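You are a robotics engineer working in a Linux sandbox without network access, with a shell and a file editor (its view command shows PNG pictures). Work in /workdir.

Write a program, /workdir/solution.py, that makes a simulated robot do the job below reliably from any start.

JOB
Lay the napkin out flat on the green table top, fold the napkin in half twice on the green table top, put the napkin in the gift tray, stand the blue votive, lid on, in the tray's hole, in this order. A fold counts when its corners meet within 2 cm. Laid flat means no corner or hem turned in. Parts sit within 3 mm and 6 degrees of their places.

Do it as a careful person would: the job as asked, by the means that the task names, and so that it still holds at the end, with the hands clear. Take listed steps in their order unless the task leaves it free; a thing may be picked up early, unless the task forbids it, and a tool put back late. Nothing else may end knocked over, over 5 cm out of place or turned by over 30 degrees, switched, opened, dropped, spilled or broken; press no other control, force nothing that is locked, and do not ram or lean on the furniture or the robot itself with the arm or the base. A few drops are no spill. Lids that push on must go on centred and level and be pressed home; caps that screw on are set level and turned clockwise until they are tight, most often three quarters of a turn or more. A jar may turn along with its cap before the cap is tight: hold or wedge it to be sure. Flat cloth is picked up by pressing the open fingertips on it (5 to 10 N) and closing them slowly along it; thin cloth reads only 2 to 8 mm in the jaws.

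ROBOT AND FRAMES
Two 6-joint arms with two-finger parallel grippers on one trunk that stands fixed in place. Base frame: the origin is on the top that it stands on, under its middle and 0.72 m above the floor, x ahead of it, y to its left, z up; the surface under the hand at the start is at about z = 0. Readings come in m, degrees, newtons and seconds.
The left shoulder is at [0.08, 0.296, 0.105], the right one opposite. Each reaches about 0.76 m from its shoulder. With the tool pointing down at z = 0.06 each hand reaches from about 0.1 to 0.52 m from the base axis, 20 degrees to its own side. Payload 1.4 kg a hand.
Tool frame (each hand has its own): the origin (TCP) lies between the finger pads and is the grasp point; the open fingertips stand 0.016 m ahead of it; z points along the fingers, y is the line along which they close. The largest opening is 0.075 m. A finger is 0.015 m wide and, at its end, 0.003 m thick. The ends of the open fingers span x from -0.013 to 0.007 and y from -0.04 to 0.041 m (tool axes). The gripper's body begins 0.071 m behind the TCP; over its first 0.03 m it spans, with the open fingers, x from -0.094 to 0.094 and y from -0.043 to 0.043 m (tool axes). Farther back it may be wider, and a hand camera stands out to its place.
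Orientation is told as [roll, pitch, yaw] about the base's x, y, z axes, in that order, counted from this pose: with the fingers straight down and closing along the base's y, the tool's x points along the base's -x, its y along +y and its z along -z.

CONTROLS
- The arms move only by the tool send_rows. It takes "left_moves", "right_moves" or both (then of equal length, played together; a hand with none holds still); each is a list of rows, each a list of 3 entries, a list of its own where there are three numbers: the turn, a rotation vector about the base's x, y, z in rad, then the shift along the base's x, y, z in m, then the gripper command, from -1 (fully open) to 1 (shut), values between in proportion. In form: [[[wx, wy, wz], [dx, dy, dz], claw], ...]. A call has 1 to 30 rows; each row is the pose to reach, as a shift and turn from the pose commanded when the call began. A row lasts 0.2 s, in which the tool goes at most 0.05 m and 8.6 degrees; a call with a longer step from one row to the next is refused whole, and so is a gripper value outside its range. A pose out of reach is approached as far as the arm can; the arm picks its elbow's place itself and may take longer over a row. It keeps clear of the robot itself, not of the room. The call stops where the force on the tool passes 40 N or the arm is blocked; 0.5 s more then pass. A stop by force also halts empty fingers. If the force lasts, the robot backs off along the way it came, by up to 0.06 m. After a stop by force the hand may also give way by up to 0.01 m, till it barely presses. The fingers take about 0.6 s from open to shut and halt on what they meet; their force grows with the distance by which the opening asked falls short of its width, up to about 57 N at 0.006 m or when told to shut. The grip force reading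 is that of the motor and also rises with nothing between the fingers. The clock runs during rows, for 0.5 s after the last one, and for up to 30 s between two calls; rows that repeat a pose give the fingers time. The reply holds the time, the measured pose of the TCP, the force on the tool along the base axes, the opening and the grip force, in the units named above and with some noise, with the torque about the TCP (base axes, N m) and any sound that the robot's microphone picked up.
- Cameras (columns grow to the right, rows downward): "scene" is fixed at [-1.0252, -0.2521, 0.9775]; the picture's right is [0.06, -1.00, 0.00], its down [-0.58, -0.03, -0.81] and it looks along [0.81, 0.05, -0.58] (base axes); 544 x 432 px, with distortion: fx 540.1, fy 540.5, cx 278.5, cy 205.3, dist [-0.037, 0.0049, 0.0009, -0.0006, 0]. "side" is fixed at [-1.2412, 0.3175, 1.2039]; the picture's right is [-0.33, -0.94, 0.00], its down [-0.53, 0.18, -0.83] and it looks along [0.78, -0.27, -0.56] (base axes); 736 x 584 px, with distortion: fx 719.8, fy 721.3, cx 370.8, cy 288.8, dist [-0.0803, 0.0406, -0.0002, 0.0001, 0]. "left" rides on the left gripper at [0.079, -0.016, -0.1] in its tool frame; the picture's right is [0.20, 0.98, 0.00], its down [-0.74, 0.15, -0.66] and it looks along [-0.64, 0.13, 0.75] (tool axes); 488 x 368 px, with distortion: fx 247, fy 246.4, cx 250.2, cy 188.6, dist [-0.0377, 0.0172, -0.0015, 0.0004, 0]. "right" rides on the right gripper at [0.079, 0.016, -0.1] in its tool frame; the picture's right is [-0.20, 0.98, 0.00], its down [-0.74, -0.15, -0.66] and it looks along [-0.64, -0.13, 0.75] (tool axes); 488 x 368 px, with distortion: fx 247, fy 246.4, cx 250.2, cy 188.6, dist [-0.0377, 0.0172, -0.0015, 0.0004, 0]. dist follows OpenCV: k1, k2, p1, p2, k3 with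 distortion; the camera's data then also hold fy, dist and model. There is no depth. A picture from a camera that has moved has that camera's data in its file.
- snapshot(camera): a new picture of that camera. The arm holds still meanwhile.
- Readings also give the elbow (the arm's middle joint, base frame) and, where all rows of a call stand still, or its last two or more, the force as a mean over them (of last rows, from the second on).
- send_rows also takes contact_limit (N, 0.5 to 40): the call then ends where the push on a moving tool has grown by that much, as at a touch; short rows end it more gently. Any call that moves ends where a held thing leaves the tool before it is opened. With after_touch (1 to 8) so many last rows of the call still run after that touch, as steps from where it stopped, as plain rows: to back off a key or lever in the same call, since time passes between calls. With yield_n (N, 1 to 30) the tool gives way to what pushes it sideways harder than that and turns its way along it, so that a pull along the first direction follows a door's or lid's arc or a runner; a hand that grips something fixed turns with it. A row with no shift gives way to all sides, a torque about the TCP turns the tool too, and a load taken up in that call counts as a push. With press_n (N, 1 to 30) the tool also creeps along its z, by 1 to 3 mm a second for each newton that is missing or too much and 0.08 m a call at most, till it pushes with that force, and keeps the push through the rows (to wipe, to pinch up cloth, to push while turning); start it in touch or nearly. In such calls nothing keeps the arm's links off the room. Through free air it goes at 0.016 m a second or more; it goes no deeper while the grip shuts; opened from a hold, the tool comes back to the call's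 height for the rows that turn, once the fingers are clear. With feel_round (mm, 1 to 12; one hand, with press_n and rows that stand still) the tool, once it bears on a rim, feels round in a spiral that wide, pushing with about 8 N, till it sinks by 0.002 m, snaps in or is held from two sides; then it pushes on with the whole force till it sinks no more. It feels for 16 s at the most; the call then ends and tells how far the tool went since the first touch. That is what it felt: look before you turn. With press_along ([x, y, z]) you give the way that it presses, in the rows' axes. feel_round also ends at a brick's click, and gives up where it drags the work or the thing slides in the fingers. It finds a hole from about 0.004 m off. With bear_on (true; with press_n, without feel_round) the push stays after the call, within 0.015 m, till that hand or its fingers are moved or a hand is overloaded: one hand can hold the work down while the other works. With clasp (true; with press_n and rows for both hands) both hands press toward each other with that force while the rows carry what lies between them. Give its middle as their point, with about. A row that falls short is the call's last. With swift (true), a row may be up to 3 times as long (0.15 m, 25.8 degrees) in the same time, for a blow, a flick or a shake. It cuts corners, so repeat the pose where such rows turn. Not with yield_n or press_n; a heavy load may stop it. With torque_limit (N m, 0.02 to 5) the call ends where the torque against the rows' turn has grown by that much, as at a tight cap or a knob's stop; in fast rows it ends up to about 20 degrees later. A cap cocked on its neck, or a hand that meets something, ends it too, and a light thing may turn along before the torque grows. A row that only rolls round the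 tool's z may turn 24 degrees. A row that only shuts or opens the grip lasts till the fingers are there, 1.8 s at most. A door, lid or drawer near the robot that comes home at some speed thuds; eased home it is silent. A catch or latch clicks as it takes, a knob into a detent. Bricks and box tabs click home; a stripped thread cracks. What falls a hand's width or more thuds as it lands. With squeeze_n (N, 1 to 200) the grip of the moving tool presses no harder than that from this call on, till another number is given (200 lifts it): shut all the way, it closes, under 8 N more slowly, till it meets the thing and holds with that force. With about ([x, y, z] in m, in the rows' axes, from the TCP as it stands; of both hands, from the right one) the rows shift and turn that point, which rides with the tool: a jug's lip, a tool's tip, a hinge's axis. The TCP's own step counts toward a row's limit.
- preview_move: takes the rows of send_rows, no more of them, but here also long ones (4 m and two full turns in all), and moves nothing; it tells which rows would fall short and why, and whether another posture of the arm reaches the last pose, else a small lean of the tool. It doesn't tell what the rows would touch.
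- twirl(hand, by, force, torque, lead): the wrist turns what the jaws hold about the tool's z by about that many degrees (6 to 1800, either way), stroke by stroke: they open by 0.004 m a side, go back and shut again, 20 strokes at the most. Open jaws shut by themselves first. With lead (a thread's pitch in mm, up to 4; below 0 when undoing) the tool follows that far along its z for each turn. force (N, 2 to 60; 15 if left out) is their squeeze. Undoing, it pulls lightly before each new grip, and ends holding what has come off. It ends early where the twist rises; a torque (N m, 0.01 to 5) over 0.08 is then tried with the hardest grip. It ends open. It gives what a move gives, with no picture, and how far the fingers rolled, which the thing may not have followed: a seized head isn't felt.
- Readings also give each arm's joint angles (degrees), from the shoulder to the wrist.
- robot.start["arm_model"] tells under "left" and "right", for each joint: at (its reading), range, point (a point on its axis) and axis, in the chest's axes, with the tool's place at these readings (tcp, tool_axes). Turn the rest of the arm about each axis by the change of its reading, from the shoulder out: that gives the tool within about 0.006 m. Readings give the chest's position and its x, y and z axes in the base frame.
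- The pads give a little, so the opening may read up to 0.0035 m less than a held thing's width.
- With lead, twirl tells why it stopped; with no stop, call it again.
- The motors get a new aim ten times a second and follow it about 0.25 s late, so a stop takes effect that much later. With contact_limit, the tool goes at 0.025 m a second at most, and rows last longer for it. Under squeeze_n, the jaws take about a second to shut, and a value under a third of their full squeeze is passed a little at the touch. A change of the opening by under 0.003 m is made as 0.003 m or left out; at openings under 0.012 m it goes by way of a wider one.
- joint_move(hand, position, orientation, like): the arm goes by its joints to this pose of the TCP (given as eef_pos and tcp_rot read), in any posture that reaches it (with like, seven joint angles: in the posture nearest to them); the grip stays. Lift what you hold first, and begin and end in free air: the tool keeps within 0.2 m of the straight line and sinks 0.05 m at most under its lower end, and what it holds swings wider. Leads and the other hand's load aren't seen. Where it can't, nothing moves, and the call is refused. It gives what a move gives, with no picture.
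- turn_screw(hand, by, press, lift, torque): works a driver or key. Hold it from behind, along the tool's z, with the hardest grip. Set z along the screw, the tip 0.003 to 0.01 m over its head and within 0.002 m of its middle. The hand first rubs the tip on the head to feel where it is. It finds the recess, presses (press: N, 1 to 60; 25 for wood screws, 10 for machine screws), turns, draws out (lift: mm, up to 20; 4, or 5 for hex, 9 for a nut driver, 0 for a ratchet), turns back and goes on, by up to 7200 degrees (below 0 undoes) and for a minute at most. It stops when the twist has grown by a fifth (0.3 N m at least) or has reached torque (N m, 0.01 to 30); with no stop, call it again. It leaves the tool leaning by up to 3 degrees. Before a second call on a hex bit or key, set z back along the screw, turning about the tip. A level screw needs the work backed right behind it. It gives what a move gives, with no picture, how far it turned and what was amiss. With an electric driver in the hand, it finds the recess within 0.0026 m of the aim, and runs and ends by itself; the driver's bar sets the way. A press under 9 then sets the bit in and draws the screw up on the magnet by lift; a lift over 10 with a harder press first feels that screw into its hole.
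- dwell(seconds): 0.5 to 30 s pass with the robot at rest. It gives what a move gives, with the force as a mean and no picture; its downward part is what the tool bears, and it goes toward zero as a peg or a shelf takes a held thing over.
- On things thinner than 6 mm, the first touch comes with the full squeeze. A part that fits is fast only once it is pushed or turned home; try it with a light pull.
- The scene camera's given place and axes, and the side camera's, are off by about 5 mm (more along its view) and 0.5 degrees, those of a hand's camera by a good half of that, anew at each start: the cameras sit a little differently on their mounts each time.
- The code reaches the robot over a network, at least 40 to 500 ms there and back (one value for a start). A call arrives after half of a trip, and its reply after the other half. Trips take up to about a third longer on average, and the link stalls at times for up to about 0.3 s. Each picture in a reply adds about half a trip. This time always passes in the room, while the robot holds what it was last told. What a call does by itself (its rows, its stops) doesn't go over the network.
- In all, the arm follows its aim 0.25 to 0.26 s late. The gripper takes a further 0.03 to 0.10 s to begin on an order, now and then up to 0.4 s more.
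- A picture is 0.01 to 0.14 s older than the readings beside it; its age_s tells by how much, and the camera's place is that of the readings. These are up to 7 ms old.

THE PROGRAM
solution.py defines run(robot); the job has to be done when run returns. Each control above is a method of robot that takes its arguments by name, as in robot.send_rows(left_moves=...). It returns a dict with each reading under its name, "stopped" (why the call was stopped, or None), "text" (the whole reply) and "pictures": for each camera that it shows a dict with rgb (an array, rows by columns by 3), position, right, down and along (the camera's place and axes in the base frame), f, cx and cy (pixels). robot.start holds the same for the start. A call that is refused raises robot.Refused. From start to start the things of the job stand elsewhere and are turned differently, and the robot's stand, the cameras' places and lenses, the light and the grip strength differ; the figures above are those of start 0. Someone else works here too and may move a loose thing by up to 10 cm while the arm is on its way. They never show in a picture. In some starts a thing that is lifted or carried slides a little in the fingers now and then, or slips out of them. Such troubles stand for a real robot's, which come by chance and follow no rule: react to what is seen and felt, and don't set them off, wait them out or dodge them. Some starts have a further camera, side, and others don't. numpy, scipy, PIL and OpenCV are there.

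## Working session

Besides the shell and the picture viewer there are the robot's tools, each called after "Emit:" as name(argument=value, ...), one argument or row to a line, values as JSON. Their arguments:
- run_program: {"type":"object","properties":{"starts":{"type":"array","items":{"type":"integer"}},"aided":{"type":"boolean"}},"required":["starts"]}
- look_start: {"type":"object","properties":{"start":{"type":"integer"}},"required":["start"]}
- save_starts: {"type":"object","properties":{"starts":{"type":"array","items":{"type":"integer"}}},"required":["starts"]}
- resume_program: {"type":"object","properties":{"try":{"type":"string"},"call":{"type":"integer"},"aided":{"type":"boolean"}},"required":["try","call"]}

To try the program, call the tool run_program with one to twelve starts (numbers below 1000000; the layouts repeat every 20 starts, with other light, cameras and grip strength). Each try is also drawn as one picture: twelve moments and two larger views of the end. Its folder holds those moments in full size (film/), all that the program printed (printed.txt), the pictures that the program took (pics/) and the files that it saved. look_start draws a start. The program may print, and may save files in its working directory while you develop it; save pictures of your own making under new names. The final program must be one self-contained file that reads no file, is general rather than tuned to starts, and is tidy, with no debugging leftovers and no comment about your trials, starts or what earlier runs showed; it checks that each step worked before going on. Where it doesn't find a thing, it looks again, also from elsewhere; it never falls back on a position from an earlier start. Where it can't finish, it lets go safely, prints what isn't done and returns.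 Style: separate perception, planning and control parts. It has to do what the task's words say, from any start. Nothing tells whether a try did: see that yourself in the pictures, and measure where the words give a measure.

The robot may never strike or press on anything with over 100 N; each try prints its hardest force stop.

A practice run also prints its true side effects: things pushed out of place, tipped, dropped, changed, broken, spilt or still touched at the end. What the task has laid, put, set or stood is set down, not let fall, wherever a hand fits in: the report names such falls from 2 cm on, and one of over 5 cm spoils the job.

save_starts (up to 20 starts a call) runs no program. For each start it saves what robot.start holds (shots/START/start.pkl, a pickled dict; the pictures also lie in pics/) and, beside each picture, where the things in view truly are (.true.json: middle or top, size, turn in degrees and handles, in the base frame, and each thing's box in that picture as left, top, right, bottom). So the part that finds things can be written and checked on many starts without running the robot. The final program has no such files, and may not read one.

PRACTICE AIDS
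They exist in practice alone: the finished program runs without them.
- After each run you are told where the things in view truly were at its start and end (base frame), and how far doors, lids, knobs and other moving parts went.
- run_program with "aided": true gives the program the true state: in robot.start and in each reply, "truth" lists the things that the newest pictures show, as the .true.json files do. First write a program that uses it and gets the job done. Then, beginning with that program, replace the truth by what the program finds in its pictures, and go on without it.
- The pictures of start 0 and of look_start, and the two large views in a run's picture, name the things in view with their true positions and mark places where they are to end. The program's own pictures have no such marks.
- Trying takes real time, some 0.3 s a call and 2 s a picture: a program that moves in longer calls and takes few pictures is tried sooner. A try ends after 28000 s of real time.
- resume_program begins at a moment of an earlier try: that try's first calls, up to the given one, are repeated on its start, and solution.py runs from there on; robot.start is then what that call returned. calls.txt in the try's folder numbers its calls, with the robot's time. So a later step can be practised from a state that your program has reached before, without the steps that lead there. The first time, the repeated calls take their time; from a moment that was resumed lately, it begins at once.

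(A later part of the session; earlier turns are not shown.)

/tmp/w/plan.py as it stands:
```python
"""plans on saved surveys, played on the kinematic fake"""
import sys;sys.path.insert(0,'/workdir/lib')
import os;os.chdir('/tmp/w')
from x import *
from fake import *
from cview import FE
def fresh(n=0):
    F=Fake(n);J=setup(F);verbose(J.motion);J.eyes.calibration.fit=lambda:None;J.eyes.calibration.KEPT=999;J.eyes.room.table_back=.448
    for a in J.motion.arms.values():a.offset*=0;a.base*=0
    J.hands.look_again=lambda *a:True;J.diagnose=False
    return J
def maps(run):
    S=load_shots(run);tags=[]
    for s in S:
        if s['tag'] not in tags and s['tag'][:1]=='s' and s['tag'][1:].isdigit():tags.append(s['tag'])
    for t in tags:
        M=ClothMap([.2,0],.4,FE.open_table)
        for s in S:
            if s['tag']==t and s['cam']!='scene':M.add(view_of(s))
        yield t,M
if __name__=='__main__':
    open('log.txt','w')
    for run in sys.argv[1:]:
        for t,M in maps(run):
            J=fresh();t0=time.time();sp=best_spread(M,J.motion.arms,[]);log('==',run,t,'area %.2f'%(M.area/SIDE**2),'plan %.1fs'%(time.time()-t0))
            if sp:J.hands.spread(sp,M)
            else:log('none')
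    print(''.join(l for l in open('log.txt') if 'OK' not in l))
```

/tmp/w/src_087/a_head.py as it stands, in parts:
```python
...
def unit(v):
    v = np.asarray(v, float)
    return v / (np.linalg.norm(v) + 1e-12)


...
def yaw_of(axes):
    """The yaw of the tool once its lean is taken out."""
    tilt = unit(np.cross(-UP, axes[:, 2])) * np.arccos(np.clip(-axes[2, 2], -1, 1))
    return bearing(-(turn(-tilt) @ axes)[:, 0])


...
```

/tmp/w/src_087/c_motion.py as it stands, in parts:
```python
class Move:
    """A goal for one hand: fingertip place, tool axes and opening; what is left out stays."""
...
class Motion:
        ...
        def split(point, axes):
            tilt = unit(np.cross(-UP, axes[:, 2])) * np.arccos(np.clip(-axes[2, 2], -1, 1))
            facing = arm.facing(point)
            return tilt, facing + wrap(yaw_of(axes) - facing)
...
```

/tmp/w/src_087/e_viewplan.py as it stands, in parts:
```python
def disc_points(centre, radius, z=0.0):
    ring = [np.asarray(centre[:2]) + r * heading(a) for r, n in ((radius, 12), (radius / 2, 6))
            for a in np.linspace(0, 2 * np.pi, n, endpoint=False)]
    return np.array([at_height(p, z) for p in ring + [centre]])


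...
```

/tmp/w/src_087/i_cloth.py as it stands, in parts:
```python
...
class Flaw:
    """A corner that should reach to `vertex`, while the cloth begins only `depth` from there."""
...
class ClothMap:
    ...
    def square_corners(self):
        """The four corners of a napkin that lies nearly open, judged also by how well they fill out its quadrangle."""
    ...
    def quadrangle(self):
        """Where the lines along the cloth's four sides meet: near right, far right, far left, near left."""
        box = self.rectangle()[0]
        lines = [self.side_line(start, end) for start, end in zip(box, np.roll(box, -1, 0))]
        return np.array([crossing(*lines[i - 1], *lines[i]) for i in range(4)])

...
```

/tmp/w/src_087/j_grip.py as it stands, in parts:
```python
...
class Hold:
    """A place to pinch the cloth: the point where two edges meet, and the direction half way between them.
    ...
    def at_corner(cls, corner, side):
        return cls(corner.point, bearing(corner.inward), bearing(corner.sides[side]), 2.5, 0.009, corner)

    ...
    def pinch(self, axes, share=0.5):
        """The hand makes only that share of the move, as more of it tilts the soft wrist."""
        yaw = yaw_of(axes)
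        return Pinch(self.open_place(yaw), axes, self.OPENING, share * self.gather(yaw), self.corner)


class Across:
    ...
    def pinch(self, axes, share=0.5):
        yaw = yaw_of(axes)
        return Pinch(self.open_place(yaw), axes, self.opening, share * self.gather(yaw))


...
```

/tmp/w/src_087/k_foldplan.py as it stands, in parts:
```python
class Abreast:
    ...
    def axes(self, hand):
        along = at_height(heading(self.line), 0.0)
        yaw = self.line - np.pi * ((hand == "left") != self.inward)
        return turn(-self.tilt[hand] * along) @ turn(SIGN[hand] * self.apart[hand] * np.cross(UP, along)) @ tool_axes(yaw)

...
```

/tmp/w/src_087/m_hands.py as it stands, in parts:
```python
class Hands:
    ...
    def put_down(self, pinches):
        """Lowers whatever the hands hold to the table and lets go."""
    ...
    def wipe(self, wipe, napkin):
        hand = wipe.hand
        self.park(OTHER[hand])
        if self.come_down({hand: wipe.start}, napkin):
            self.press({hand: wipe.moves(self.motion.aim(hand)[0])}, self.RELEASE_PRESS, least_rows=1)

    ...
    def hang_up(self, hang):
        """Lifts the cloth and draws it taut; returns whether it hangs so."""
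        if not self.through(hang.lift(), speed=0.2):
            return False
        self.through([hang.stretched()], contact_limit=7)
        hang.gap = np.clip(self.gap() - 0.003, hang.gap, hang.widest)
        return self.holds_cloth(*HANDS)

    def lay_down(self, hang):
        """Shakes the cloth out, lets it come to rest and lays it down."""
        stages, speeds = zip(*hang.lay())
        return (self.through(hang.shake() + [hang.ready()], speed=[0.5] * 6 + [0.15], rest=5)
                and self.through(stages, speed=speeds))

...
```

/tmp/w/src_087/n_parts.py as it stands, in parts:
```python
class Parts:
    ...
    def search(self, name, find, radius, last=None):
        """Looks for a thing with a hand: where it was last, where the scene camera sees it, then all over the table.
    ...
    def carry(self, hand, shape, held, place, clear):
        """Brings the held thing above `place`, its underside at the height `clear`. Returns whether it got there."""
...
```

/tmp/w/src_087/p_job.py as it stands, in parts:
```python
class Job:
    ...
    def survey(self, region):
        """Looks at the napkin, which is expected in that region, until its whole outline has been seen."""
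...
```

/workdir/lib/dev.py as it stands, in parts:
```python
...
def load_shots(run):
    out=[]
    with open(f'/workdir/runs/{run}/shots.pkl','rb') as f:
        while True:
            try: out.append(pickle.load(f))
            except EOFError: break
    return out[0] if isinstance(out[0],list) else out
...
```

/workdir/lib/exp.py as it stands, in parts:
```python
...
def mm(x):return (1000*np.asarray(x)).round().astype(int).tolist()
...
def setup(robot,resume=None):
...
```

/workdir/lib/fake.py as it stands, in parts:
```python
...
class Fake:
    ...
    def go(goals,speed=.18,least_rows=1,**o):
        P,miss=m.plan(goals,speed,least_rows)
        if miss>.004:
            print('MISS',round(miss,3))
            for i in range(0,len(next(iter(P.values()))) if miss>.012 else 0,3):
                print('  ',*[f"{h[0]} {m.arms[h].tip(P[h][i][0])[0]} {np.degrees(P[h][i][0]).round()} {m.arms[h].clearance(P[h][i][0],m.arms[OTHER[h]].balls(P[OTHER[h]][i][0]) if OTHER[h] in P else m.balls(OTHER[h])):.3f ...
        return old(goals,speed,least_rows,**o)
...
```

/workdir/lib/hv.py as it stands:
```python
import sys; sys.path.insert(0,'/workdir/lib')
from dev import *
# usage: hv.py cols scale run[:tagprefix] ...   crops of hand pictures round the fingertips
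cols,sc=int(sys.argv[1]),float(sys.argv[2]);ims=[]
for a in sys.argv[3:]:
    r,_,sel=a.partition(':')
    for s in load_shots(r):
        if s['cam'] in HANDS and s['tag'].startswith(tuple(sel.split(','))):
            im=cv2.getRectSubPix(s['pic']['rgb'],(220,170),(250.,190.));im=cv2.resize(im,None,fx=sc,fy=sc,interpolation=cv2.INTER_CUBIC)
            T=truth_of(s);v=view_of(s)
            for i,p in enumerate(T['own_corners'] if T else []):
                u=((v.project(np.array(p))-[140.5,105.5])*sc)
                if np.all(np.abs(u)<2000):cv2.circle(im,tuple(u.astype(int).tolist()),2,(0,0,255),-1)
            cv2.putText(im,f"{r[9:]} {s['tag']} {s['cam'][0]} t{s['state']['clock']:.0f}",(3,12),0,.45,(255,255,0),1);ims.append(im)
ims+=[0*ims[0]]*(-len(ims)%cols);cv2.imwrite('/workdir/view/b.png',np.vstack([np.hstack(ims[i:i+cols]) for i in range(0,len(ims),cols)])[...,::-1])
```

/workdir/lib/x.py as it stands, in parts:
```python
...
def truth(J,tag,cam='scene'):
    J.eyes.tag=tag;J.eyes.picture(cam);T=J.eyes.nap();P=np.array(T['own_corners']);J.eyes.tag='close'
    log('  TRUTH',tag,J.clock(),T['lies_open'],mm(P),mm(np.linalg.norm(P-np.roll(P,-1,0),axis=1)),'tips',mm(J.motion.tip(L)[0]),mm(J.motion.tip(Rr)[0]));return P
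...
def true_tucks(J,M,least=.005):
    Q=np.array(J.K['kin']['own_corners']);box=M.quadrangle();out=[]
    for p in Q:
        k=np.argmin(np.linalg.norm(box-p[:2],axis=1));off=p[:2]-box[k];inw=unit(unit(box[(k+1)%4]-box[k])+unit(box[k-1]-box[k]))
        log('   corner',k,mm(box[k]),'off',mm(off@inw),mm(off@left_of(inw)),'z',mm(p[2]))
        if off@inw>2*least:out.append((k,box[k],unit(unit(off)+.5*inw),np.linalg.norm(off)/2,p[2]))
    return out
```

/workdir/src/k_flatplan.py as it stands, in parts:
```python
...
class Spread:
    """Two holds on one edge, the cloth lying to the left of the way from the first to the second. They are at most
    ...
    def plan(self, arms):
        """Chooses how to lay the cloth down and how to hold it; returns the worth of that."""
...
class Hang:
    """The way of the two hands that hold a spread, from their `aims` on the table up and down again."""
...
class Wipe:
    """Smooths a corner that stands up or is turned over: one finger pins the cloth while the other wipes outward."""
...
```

View /workdir/view/a.png

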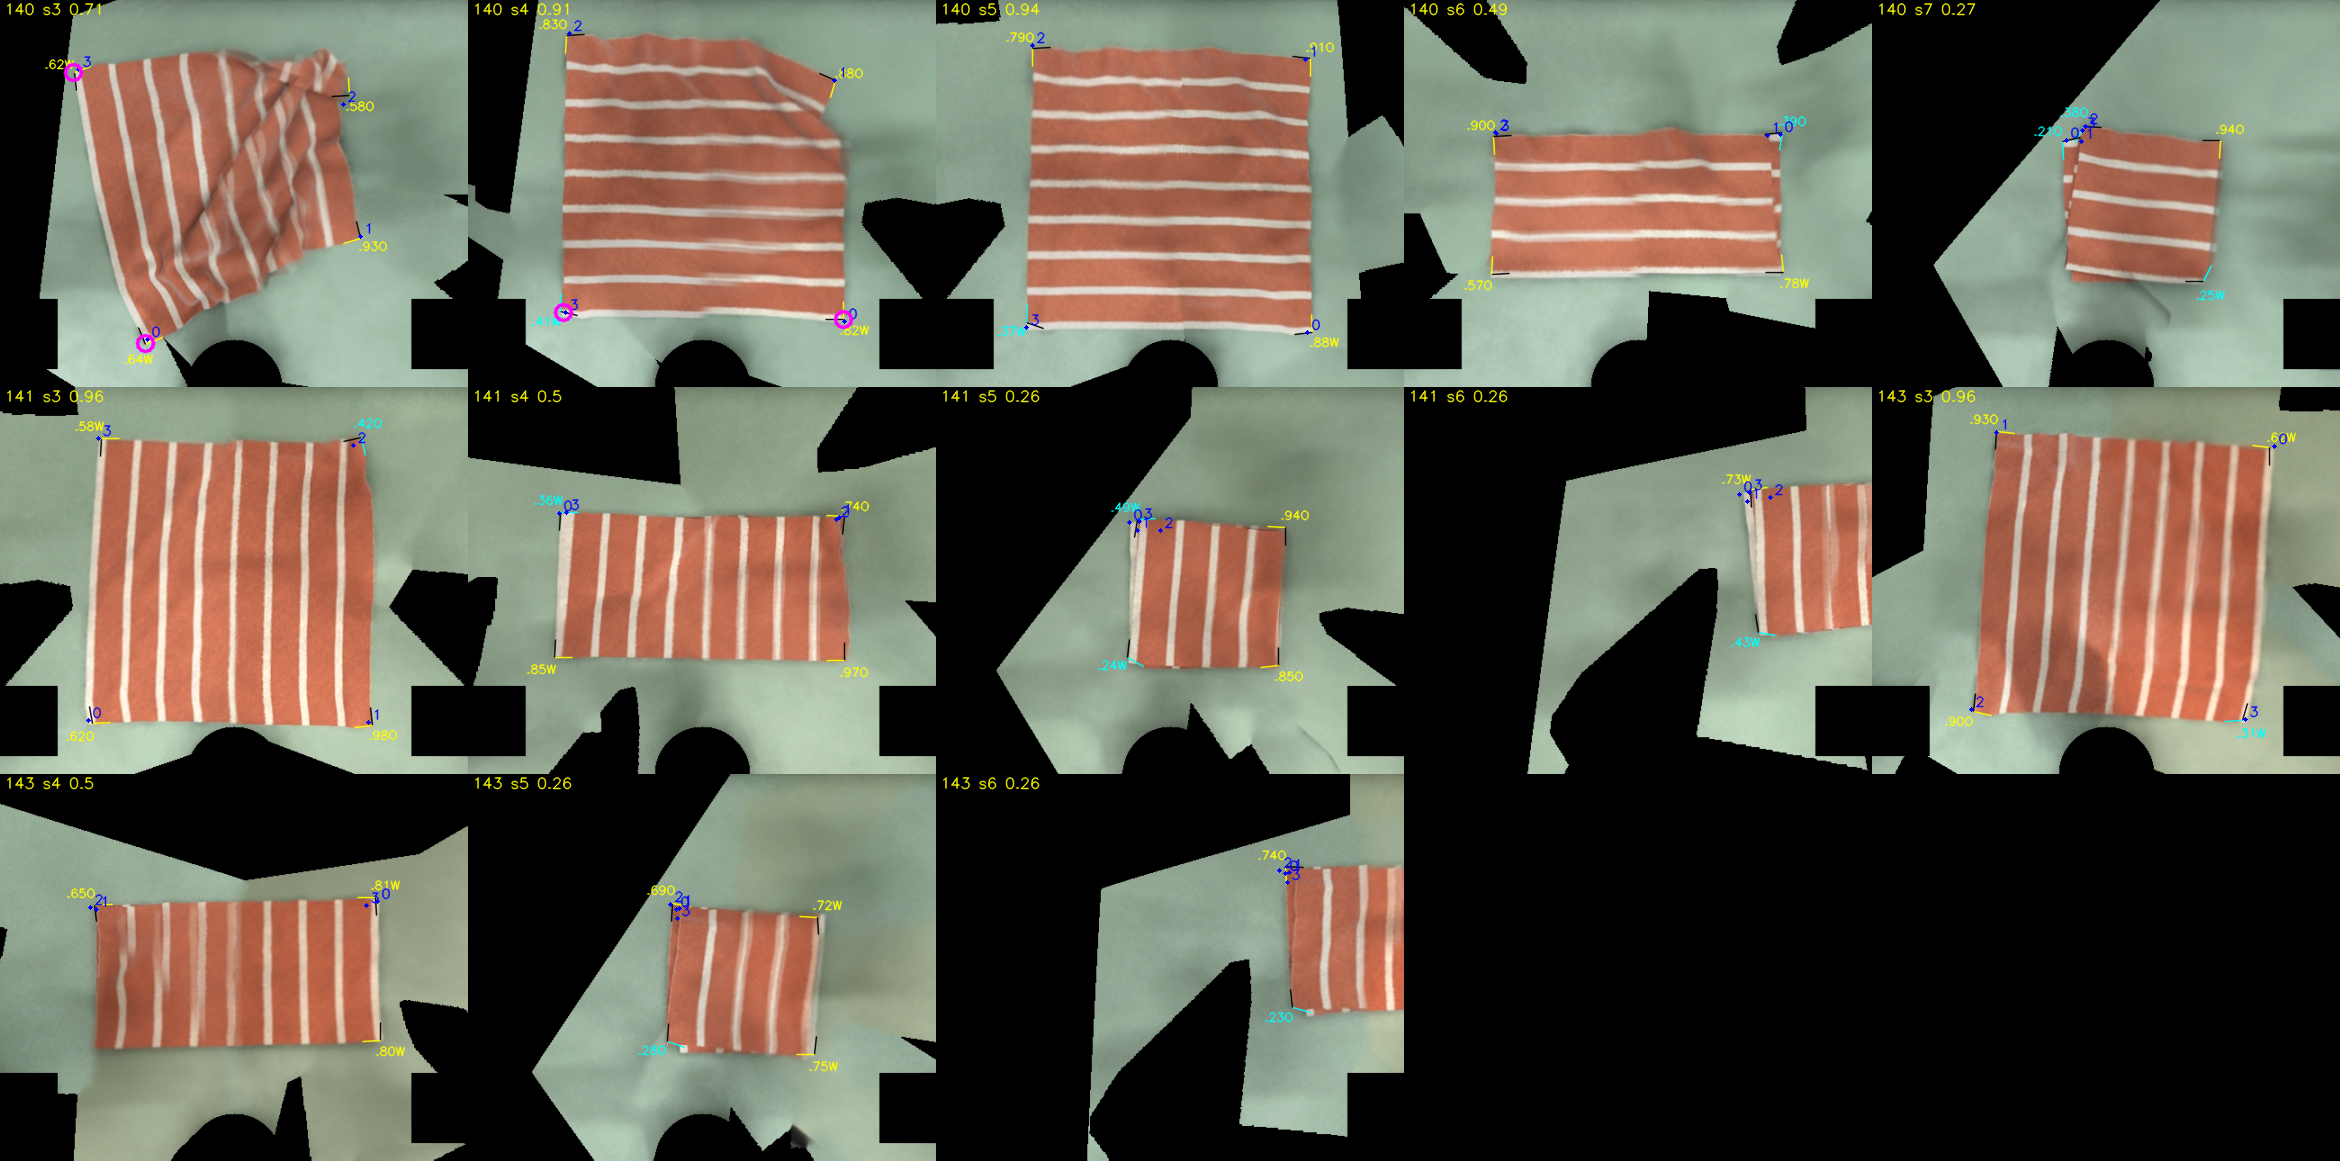

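```bash
cd /workdir; cat >> lib/x.py <<'E'
def flip_spread(J,M,across=False,x=.126):
    cs=M.square_corners();holds=Hold.at_corner(cs[1],0),Hold.at_corner(cs[2],1)
    if across:
        for h in holds:h.care=-2.5
    lay=Lay([x,0.],.5,1);lay.line,lay.hands=np.pi/2,HANDS[::-1]
    s=Spread(holds,SIDE,1.,[lay],True);s.plan(J.motion.arms);return s
def flip(J,s,M):
    H,m=J.hands,J.motion
    log('FLIP cost %.1f'%s.carry.cost,[(round(np.degrees(yaw_of(p.axes))),round(np.degrees(np.arcsin(p.axes[2,0])))) for d in(s.carry.take,s.carry.lay) for p in d.values()])
    if not H.pinch(s.carry.take,M):H.put_down(s.carry.take);return False
    hang=Hang(s,m.arms,{h:m.aim(h) for h in HANDS});hang.SWEEP=.004
    if H.hang_up(hang) and H.lay_down(hang):
        return True
    H.put_down(s.carry.take);return False
def true_wipes(J,M,least=.0085):
    m=J.motion;Q=np.array(J.K['kin']['own_corners']);box=M.quadrangle();n=0
    for i,p in enumerate(Q):
        k=np.argmin(np.linalg.norm(box-p[:2],axis=1));inw=unit(unit(box[(k+1)%4]-box[k])+unit(box[k-1]-box[k]))
        if p[2]>least or (p[:2]-box[k])@inw>.012:
            w=Wipe(Flaw(box[k],inw,max((p[:2]-box[k])@inw,0)*.8),m.arms);log('WIPE',i,mm(p),mm(box[k]),'cost %.1f'%w.cost)
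            if w.cost<8:J.hands.wipe(w,None);n+=1
    return n
E
cat > solution.py <<'E'
import sys; sys.path.insert(0,'/workdir/lib')
from x import *
def run(robot):
    J=setup(robot,resume='083_start130');m=J.motion;J.diagnose=False
    M=J.survey(disc_points([.22,0],.2))
    s=flip_spread(J,M)
    if flip(J,s,M):
        truth(J,'va',L);truth(J,'va',Rr)
        m.go({h:Move(opening=.04) for h in HANDS},least_rows=3);m.go({h:Move(m.aim(h)[0]+UP*.04) for h in HANDS},speed=.1);truth(J,'vb',L);truth(J,'vb',Rr)
    M=J.survey(disc_points([.22,0],.2));true_tucks(J,M)
E
cat > /tmp/w/plan4.py <<'E'
import sys;sys.path.insert(0,'/tmp/w')
from plan import *
open('log.txt','w')
for t,M in maps('088_start130'):
  for ac in(0,1):
    J=fresh();s=flip_spread(J,M,ac)
    if s.carry:print(flip(J,s,M))
  break
print(''.join(l for l in open('log.txt') if 'down' not in l))
E
python3 /tmp/w/plan4.py 2>&1 | tail -30
```

```text
True
True
FLIP cost 3.0 [(7, -31), (-21, -31), (15, 0), (0, 0)]
   pinch l t9 #4 [348, 109] lean -31 yaw 7 tip [349, 101, 10] 0.0015 tilt 0.7 OK
   pinch r t9 #4 [331, -143] lean -31 yaw -21 tip [340, -137, 10] 0.0015 tilt 0.0 OK
   stretch True [-16, 250, 0] [-1.3, 0.4, -1.0] [-1.3, 0.4, -1.5]
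FLIP cost -0.0 [(-113, 24), (39, -38), (-120, 0), (45, 8)]
   pinch l t10 #4 [339, 125] lean 24 yaw -113 tip [332, 132, 9] 0.0015 tilt -0.0 OK
   pinch r t10 #4 [312, -147] lean -38 yaw 39 tip [311, -135, 11] 0.0015 tilt 0.0 OK
   stretch True [-10, 282, 0] [-1.3, 0.4, -1.0] [-1.3, 0.4, -1.5]
```

Emit:
resume_program(
  try="083_start130",
  call=59,
  aided=true,
)

```text
start 130: the program ran to its end; ended at 207 s after 28 calls; force stops 0; side effects: none; picture: runs/089_start130/film.png
truly, at the start (base frame, m): napkin middle [0.195, 0.004, 0.019], its own corners [[0.145, 0.088, 0.001], [0.235, 0.068, 0.005], [0.209, -0.069, 0.042], [0.214, 0.065, 0.035]], 23% lying open; green table top top [0.199, -0.32, 0.0], turned 90.0 degrees; gift tray top [0.21, -0.707, 0.005], turned 90.0 degrees; votive candle middle [0.0, -0.494, 0.027], turned -99.0 degrees; votive lid middle [0.037, -0.628, 0.015], turned 66.0 degrees; gift tray middle [0.21, -0.67, 0.014], turned -90.0 degrees; door lever middle [0.472, 0.561, 0.301], turned to -0.0 degrees (shut 0.0, open 40.0)
truly, at the end (base frame, m): napkin middle [0.21, 0.012, 0.003], its own corners [[0.344, 0.186, 0.001], [0.35, -0.115, 0.03], [0.123, -0.136, 0.002], [0.115, 0.11, 0.004]], 82% lying open; green table top top [0.199, -0.32, 0.0], turned 90.0 degrees; gift tray top [0.21, -0.707, 0.005], turned 90.0 degrees; votive candle middle [0.0, -0.494, 0.027], turned -99.0 degrees; votive lid middle [0.037, -0.628, 0.015], turned 66.0 degrees; door lever middle [0.472, 0.561, 0.301], turned to -0.0 degrees (shut 0.0, open 40.0)
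truly, parts that move: door lever turns from 0 (shut) to 40 (open) degrees: -0 at the start, -0 to -0 on the way, -0 at the end
```

```bash
cd /workdir; r=$(ls runs | tail -1); echo $r; cut -c1-200 runs/$r/log.txt; python3 lib/hv.py 4 1.6 $r:v; python3 lib/sv.py ${r:0:3} 130 2 1.4; python3 -c "
import cv2,numpy as np
a,b=cv2.imread('view/a.png'),cv2.imread('view/b.png');w=max(a.shape[1],b.shape[1]);cv2.imwrite('view/c.png',np.vstack([np.pad(x,((0,0),(0,w-x.shape[1]),(0,0))) for x in(a,b)]))"; cat > lib/ab.py <<'E'
import cv2,numpy as np
a,b=cv2.imread('view/a.png'),cv2.imread('view/b.png');w=max(a.shape[1],b.shape[1]);cv2.imwrite('view/c.png',np.vstack([np.pad(x,((0,0),(0,w-x.shape[1]),(0,0))) for x in(a,b)]))
E
```

```text
089_start130
SURVEY s0 t163 #6 views 3 area 0.98 [301, 309, 314, 309] 0.93 0.94O1:2 0.55W0:3
    true [[70, 193, 6], [76, -101, 1], [323, -167, 8], [373, 134, 1]] [294, 256, 305, 309] 440
FLIP cost 3.4 [(-9, -38), (-22, -31), (0, 0), (0, 0)]
   down l miss [0.4, 0.5, 0.2] lead [-1, 0] tilt -1.2
   down r miss [1.3, 0.6, 0.2] lead [1, 1] tilt -0.2
   pinch l t178 #13 [356, 108] lean -38 yaw -9 tip [371, 97, 5] 0.0016 tilt -1.2 OK
   pinch r t178 #13 [328, -149] lean -31 yaw -22 tip [343, -147, 4] 0.0016 tilt -0.7 OK
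   stretch False [-3, 249, -6] [-0.7, 0.3, -0.4] [0.3, 1.0, 2.4]
  TRUTH va t190 #18 0.82 [[355, 184, 1], [352, -119, 28], [117, -116, 0], [120, 112, 0]] [304, 237, 228, 246] tips [113, 121, 1] [116, -119, 5]
  TRUTH va t190 #19 0.82 [[355, 184, 1], [352, -119, 29], [117, -116, 0], [120, 112, 0]] [304, 237, 228, 246] tips [113, 121, 1] [116, -119, 5]
  TRUTH vb t199 #22 0.82 [[344, 186, 1], [349, -114, 31], [123, -136, 2], [115, 110, 4]] [302, 229, 246, 241] tips [111, 121, 37] [113, -118, 43]
  TRUTH vb t199 #23 0.82 [[344, 186, 1], [350, -115, 30], [123, -136, 2], [115, 110, 4]] [302, 230, 246, 241] tips [111, 121, 37] [113, -118, 43]
SURVEY s1 t206 #28 views 3 area 0.87 [276, 317, 268, 301] 0.82 0.90W0:0 0.53O0:- 0.08O1:1
    true [[344, 186, 1], [350, -115, 30], [123, -136, 2], [115, 110, 4]] [302, 230, 246, 241] 391
   corner 2 [346, 189] off 4 1 z 1
   corner 1 [365, -128] off 20 0 z 30
   corner 0 [90, -152] off 34 -14 z 2
   corner 3 [81, 148] off 51 -7 z 4
```

View /workdir/view/c.png

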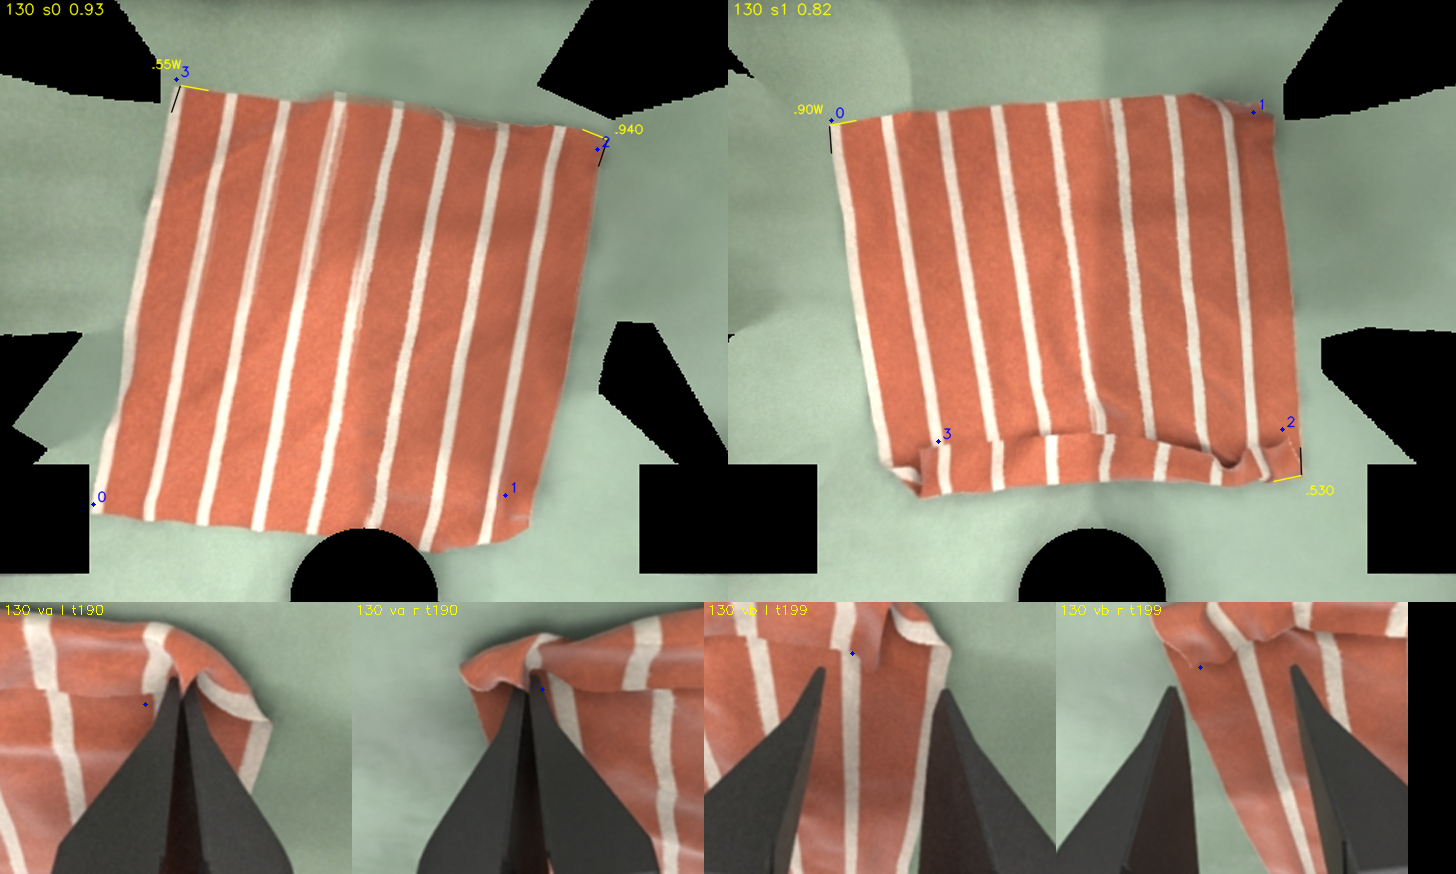

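```bash
cd /workdir; tail -2 runs/089_start130/calls.txt; cat > solution.py <<'E'
import sys; sys.path.insert(0,'/workdir/lib')
from x import *
def run(robot):
    J=setup(robot,resume='089_start130');m=J.motion;J.diagnose=False;H=J.hands
    ws=[Wipe(Flaw(np.array(v),unit(np.array(u)),d),m.arms) for v,u,d in(([.056,.115],[1,0],.03),([.068,-.125],[1,0],.03))]
    for w in ws:
        log('WIPE',w.hand,w.cost);H.wipe(w,None);truth(J,'va',w.hand)
    w=Wipe(Flaw(np.array([.372,-.135]),unit(np.array([-1,1])),.02),m.arms);log('WIPE',w.hand,w.cost);H.wipe(w,None);truth(J,'vb',w.hand)
    M=J.survey(disc_points([.22,0],.2));true_tucks(J,M)
E
```

```text
86 206.5 s send_rows
87 206.7 s snapshot
```

Emit:
resume_program(
  try="089_start130",
  call=87,
  aided=true,
)

```text
start 130: the program ran to its end; ended at 251 s after 26 calls; force stops 0; side effects: none; picture: runs/090_start130/film.png
truly, at the start (base frame, m): napkin middle [0.195, 0.004, 0.019], its own corners [[0.145, 0.088, 0.001], [0.235, 0.068, 0.005], [0.209, -0.069, 0.042], [0.214, 0.065, 0.035]], 23% lying open; green table top top [0.199, -0.32, 0.0], turned 90.0 degrees; gift tray top [0.21, -0.707, 0.005], turned 90.0 degrees; votive candle middle [0.0, -0.494, 0.027], turned -99.0 degrees; votive lid middle [0.037, -0.628, 0.015], turned 66.0 degrees; gift tray middle [0.21, -0.67, 0.014], turned -90.0 degrees; door lever middle [0.472, 0.561, 0.301], turned to -0.0 degrees (shut 0.0, open 40.0)
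truly, at the end (base frame, m): napkin middle [0.147, 0.004, 0.003], its own corners [[0.283, 0.175, 0.001], [0.283, -0.12, 0.031], [0.059, -0.15, 0.002], [0.053, 0.108, 0.004]], 83% lying open; green table top top [0.199, -0.32, 0.0], turned 90.0 degrees; gift tray top [0.21, -0.707, 0.005], turned 90.0 degrees; votive candle middle [0.0, -0.494, 0.027], turned -99.0 degrees; votive lid middle [0.037, -0.628, 0.015], turned 66.0 degrees
truly, parts that move: door lever turns from 0 (shut) to 40 (open) degrees: -0 at the start, -0 to -0 on the way, -0 at the end
```

```bash
cd /workdir; r=$(ls runs | tail -1); echo $r; cut -c1-200 runs/$r/log.txt; python3 lib/hv.py 4 1.6 $r:v; python3 lib/sv.py ${r:0:3} 130 2 1.4; python3 lib/ab.py
```

```text
090_start130
WIPE right 1.6536101247505337e-06
   down r miss [0.5, -0.3, 0.7] lead [0, -1] tilt -0.2
  TRUTH va t220 #7 0.85 [[276, 214, 1], [338, -78, 31], [121, -148, 2], [57, 106, 1]] [300, 230, 262, 244] tips [211, 417, 148] [100, 113, 6]
WIPE right 0.08168768123074487
   down r miss [0.1, -0.0, -2.5] lead [0, -2] tilt -0.0
  TRUTH va t230 #14 0.84 [[283, 175, 1], [283, -120, 31], [59, -151, 2], [53, 108, 4]] [297, 228, 259, 240] tips [211, 418, 148] [111, -135, 6]
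WIPE right 5.156678127115931
   down r miss [0.6, 0.4, -2.1] lead [0, -1] tilt 0.4
  TRUTH vb t242 #21 0.83 [[283, 175, 1], [283, -120, 31], [59, -150, 2], [53, 108, 4]] [297, 228, 258, 240] tips [212, 418, 148] [372, -95, 6]
SURVEY s0 t251 #26 views 3 area 0.86 [278, 310, 276, 310] 0.83 0.54O0:- 0.54W0:0 0.13O1:1
    true [[283, 175, 1], [283, -120, 31], [59, -150, 2], [53, 108, 4]] [297, 228, 258, 240] 395
   corner 2 [284, 177] off 2 1 z 1
   corner 1 [301, -133] off 22 2 z 31
   corner 0 [26, -167] off 34 -15 z 2
   corner 3 [10, 142] off 55 1 z 4
```

View /workdir/view/c.png

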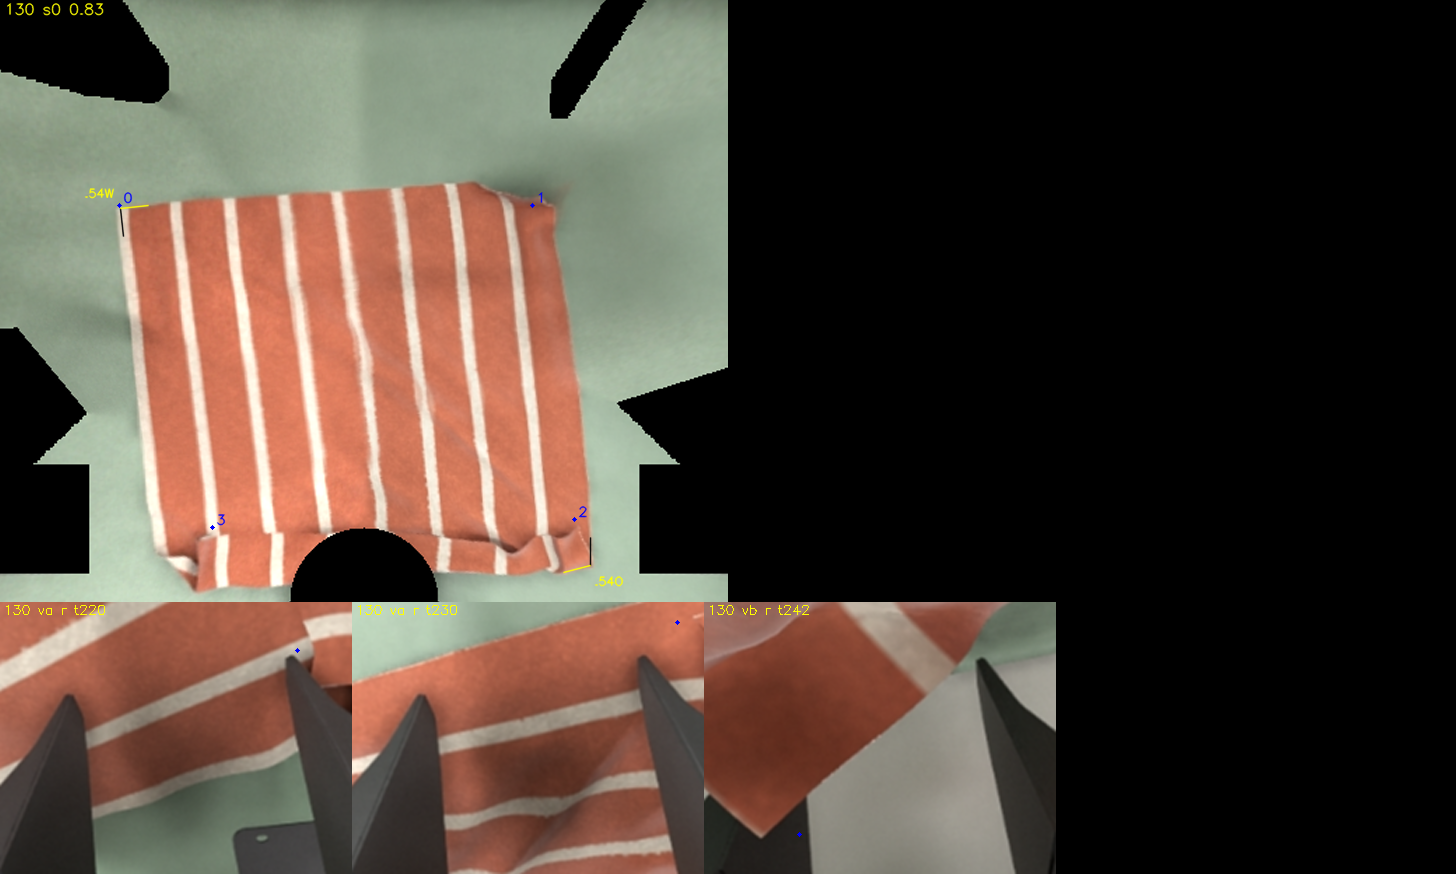

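```bash
cd /workdir; ls runs/090_start130/film; python3 - <<'E'
import sys;sys.path.insert(0,'lib')
from dev import *
S=load_shots('090_start130');ims=[s['pic']['rgb'] for s in S if s['tag']=='s0' and s['cam'] in HANDS]
cv2.imwrite('view/b.png',np.hstack([cv2.resize(i,None,fx=1.3,fy=1.3) for i in ims])[...,::-1])
import glob
f=sorted(glob.glob('runs/090_start130/film/*'))[-1];cv2.imwrite('view/a.png',cv2.resize(cv2.imread(f),None,fx=1.5,fy=1.5))
E
python3 lib/ab.py
```

```text
00_148s.png
01_161s.png
02_170s.png
03_170s.png
04_181s.png
05_198s.png
06_209s.png
07_220s.png
08_236s.png
09_236s.png
10_251s.png
11_251s.png
```

View /workdir/view/c.png

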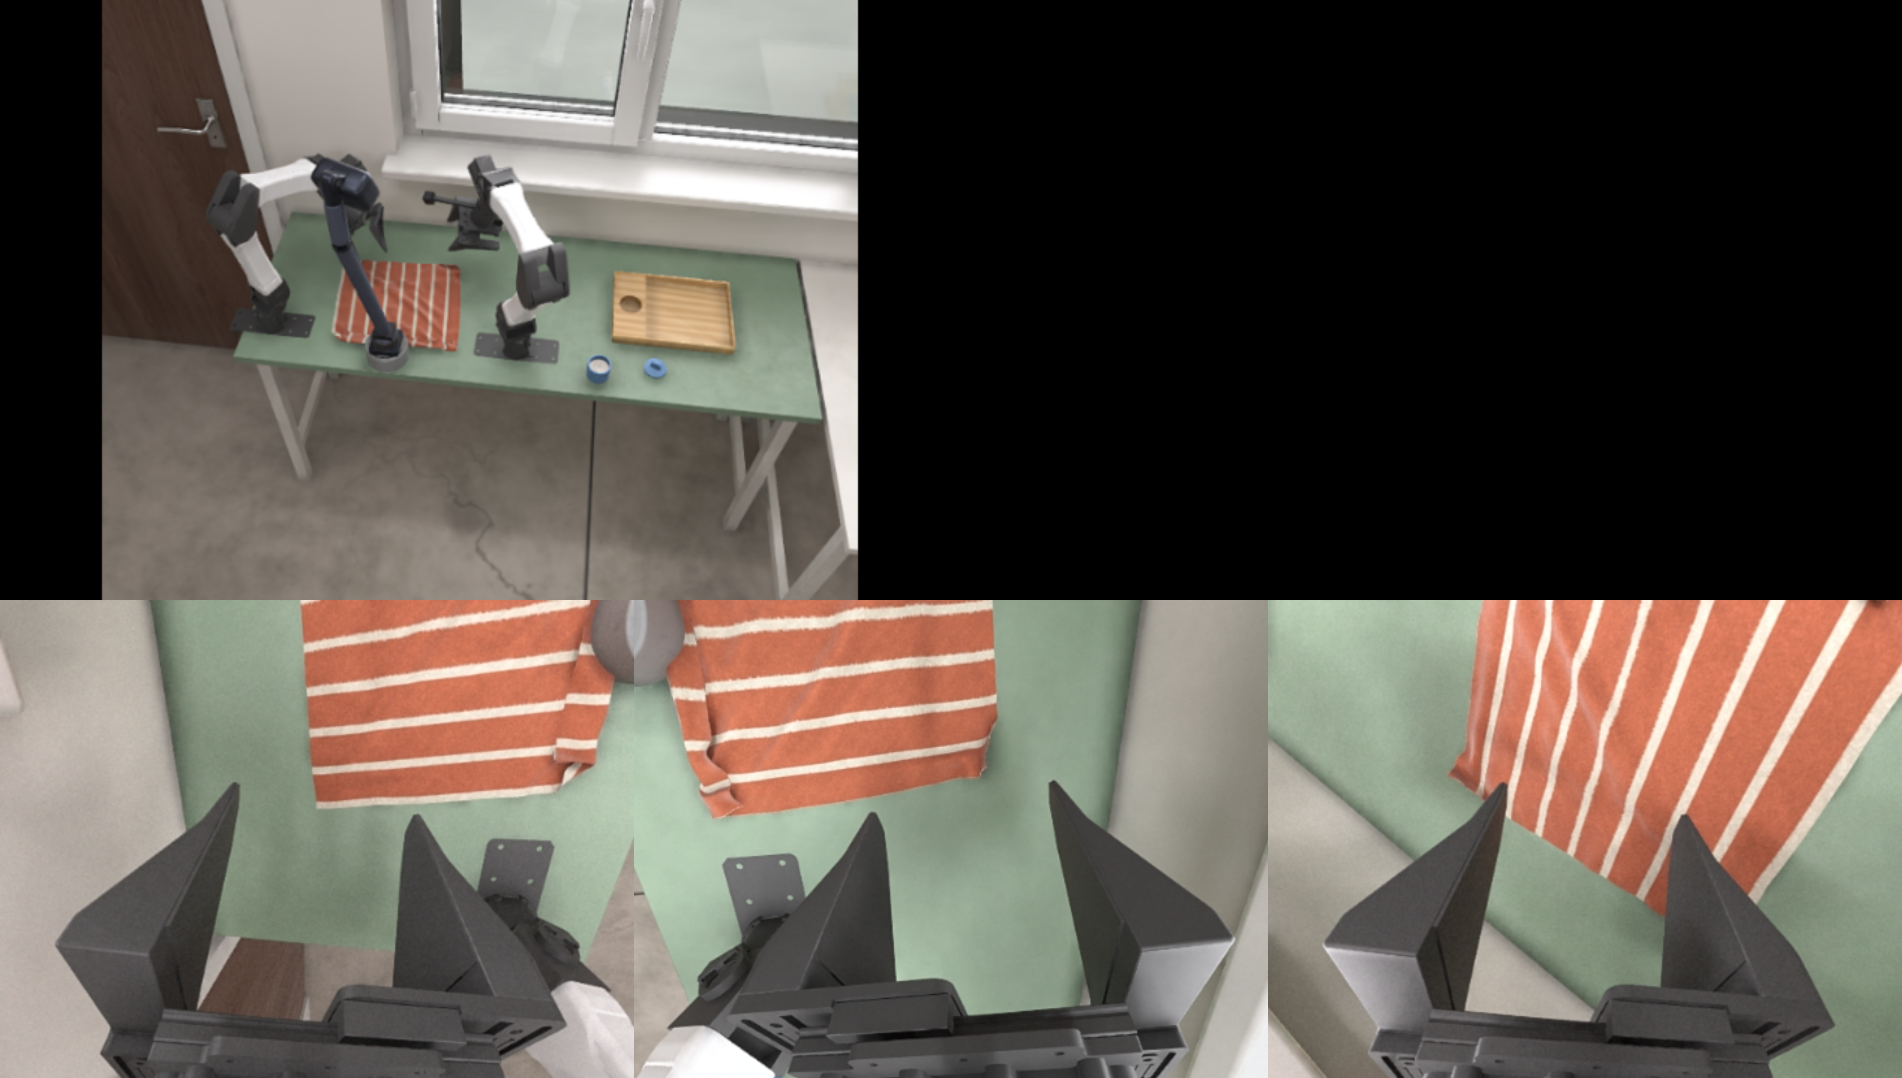

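```bash
cd /workdir
cat > /tmp/w/rounds.py <<'E'
import sys,re,glob,numpy as np,itertools
def resid(Q):
    S=.308;best=None
    sq=np.array([[0,0],[S,0],[S,S],[0,S]])
    out=[]
    for flip in(1,-1):
        A=sq*[1,flip]
        for drop in range(4):
            i=[k for k in range(4) if k!=drop];a=A[i]-A[i].mean(0);b=Q[i,:2]-Q[i,:2].mean(0)
            th=np.angle(np.sum((b[:,0]+1j*b[:,1])*np.conj(a[:,0]+1j*a[:,1])));R=np.array([[np.cos(th),-np.sin(th)],[np.sin(th),np.cos(th)]])
            F=(A-A[i].mean(0))@R.T+Q[i,:2].mean(0);r=np.linalg.norm(F-Q[:,:2],axis=1);out.append((r[i].sum(),r))
    return min(out,key=lambda o:o[0])[1]
for d in sorted(glob.glob('/workdir/runs/0[78]*')):
    if not re.search(sys.argv[1],d):continue
    try:t=open(d+'/log.txt').read().split('DONE 1')[0]
    except:continue
    o=[]
    for l in t.split('\n'):
        w=l.split()
        if l.startswith('SURVEY'):m=re.search(r'\] (\d\.\d+)',l);a=float(m[1]) if m else 0
        elif l.startswith('    true'):
            Q=np.array(eval(re.search(r'\[\[.*?\]\]',l)[0]))/1000
            o.append('%.2f'%a if a<.88 else '[%.2f %s]'%(a,' '.join('%d%s'%(1000*r,'^' if z>.0085 else '') for r,z in zip(resid(Q),Q[:,2]))))
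        elif l.startswith('SPREAD'):o.append(w[1]+('+' if w[7]=='1' else '-')+'%.0f'%float(w[9]))
        elif l.startswith(' spread FAIL'):o.append('X')
    print(d[-12:].replace('_start',':'),' '.join(o[1:]))
E
python3 /tmp/w/rounds.py '08[0-3]_'
```

```text
Traceback (most recent call last):
  File "/tmp/w/rounds.py", line 24, in <module>
    elif l.startswith('SPREAD'):o.append(w[1]+('+' if w[7]=='1' else '-')+'%.0f'%float(w[9]))
                                                                                 ~~~~~^^^^^^
ValueError: could not convert string to float: '6,'
```

```bash
cd /workdir; sed -i "s/o.append(w\[1\]+('+' if w\[7\]=='1' else '-')+'%.0f'%float(w\[9\]))/o.append(w[1]+('+' if 'trail 1' in l else '-')+'%.0f'%float((re.search(r'cost ([\\\\d.]+)',l) or [0,0])[1]))/" /tmp/w/rounds.py; python3 /tmp/w/rounds.py '0(7[5-9]|8[0-3])_'
```

```text
075:114 
076:114 
077:114 
078:114 
079:114 0.25 True-0
080:114 
081:120 pp-3 X 0.21 pp-6 0.25 pp-5 0.36 CC+1 [0.94 3 2 1 6]
081:121 pp-2 0.41 CC+0 [0.92 1^ 4 41 4] CC+3 [0.89 7 45 6 11]
081:122 pp-2 0.35 pC+5 0.85 CC+1 X 0.85 pp-2 X 0.85 pp-2 X 0.85 CC+1 X 0.85 pp-2 X 0.85 pp-2 X 0.85 pp-2 X 0.85 CC+1 X 0.85 pp-2 X 0.85 pp-2 X 0.85
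081:123 pp-2 0.27 pp-5 0.31 Cp+5 [0.90 7 22 4 11] CC-5 [0.92 1 12 4 3] CC+1 [0.93 6 8 2 16] CC+2 [0.95 0 2 12 1]
081:124 pp-2 0.30 Cp+4 0.71 pp-5 X 0.71 pp-3 X 0.71 pp-3 X 0.71 0.71 pC-3 X 0.71 pp-3 X 0.71 pp-4 X 0.71 pp-5 X 0.71 pp-3 X 0.71 pC-3 X 0.71
081:125 pp-2 0.36 CC+0 [0.95 3 17 3 4] CC+5 0.87 CC+5 X 0.87 CC+7 [0.92 20 91 18 3] CC+3 [0.89 15 41 9 13] CC+4 [0.90 11^ 25 2 12] CC+4 [0.92 76 11 4 7] CC+2 0.86 CC+3 [0.90 68 11 7 9] CC+6 X [0.91 5 0 4 52] CC+4 [0.94 3 17 5 8]
082:114 
083:126 pp-2 0.46 CC+1 0.82 CC+5 0.69 CC+1 0.83 CC+3 0.82 CC+3 [0.89 7 49 10 16] CC+4 0.87 CC+2 [0.89 8 50 8 16]
083:127 pp-2 0.51 pC+2 0.79 CC+0 0.83 CC+1 0.80 CC+3 0.83 CC+0 0.86 CC+2 0.83 CC-5 [0.89 14 63 5 9]
083:128 pp-2 0.32 pC+4 0.62 CC+7 X 0.62 CC+6
083:129 pp-2 0.31 pC+2 0.40 pp-2
083:130 pp-2 0.37 Cp+1 0.86 CC+2 [0.93 2 59 2 2] CC+2 [0.95 3 40 4 2] CC+4 [0.95 2 40 3 1] CC+0 [0.97 5 27 4 4] CC+3 0.77 CC+4 0.70 CC+2 0.71
083:131 pp-2 0.34 pC+2
083:132 pp-2 0.39 CC+2 0.80 CC+4 0.86 CC+2 0.79 CC+4 [0.94 3 8^ 5^ 50] CC+9 X 0.76 CC+2 X 0.76 CC+0 0.68 CC+0 X 0.68 CC+2 0.80
083:133 pp-2 X 0.21 pp-2 0.29 pp-4 0.38 pC+3 0.62 CC+3 [0.89 2 3 19^ 3] CC+4 [0.93 2 7 0 2]
083:134 pp-2 0.33 Cp+2 0.80 CC+6 [0.91 17 60 8 24^] CC+4 [0.95 10^ 48 7 18^] CC+7 [0.93 9 38 6 15^] CC+2 X [0.93 9 38 6 15^] CC+3 [0.89 12^ 52 5 17^] CC+4 X [0.88 8^ 78^ 5 13^] CC+0 [0.89 7 68 7 13^]
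083:135 pp-3 0.37 CC+1 0.84 CC+5 X 0.84 CC-4 [0.96 2^ 3 2 10]
083:136 pp-2 0.32 pp-3 0.38 pC+1 0.75 Cp+3 0.79 CC+7 X 0.84 CC+8 [0.90 41 8 4 11] CC+1 0.86 CC+4 [0.92 5^ 22 5 10]
083:137 pp-2 0.30 Cp+2 0.63 CC+1 [0.93 4 3 2 26^] CC+5 [0.94 2 5 3 14^]
```

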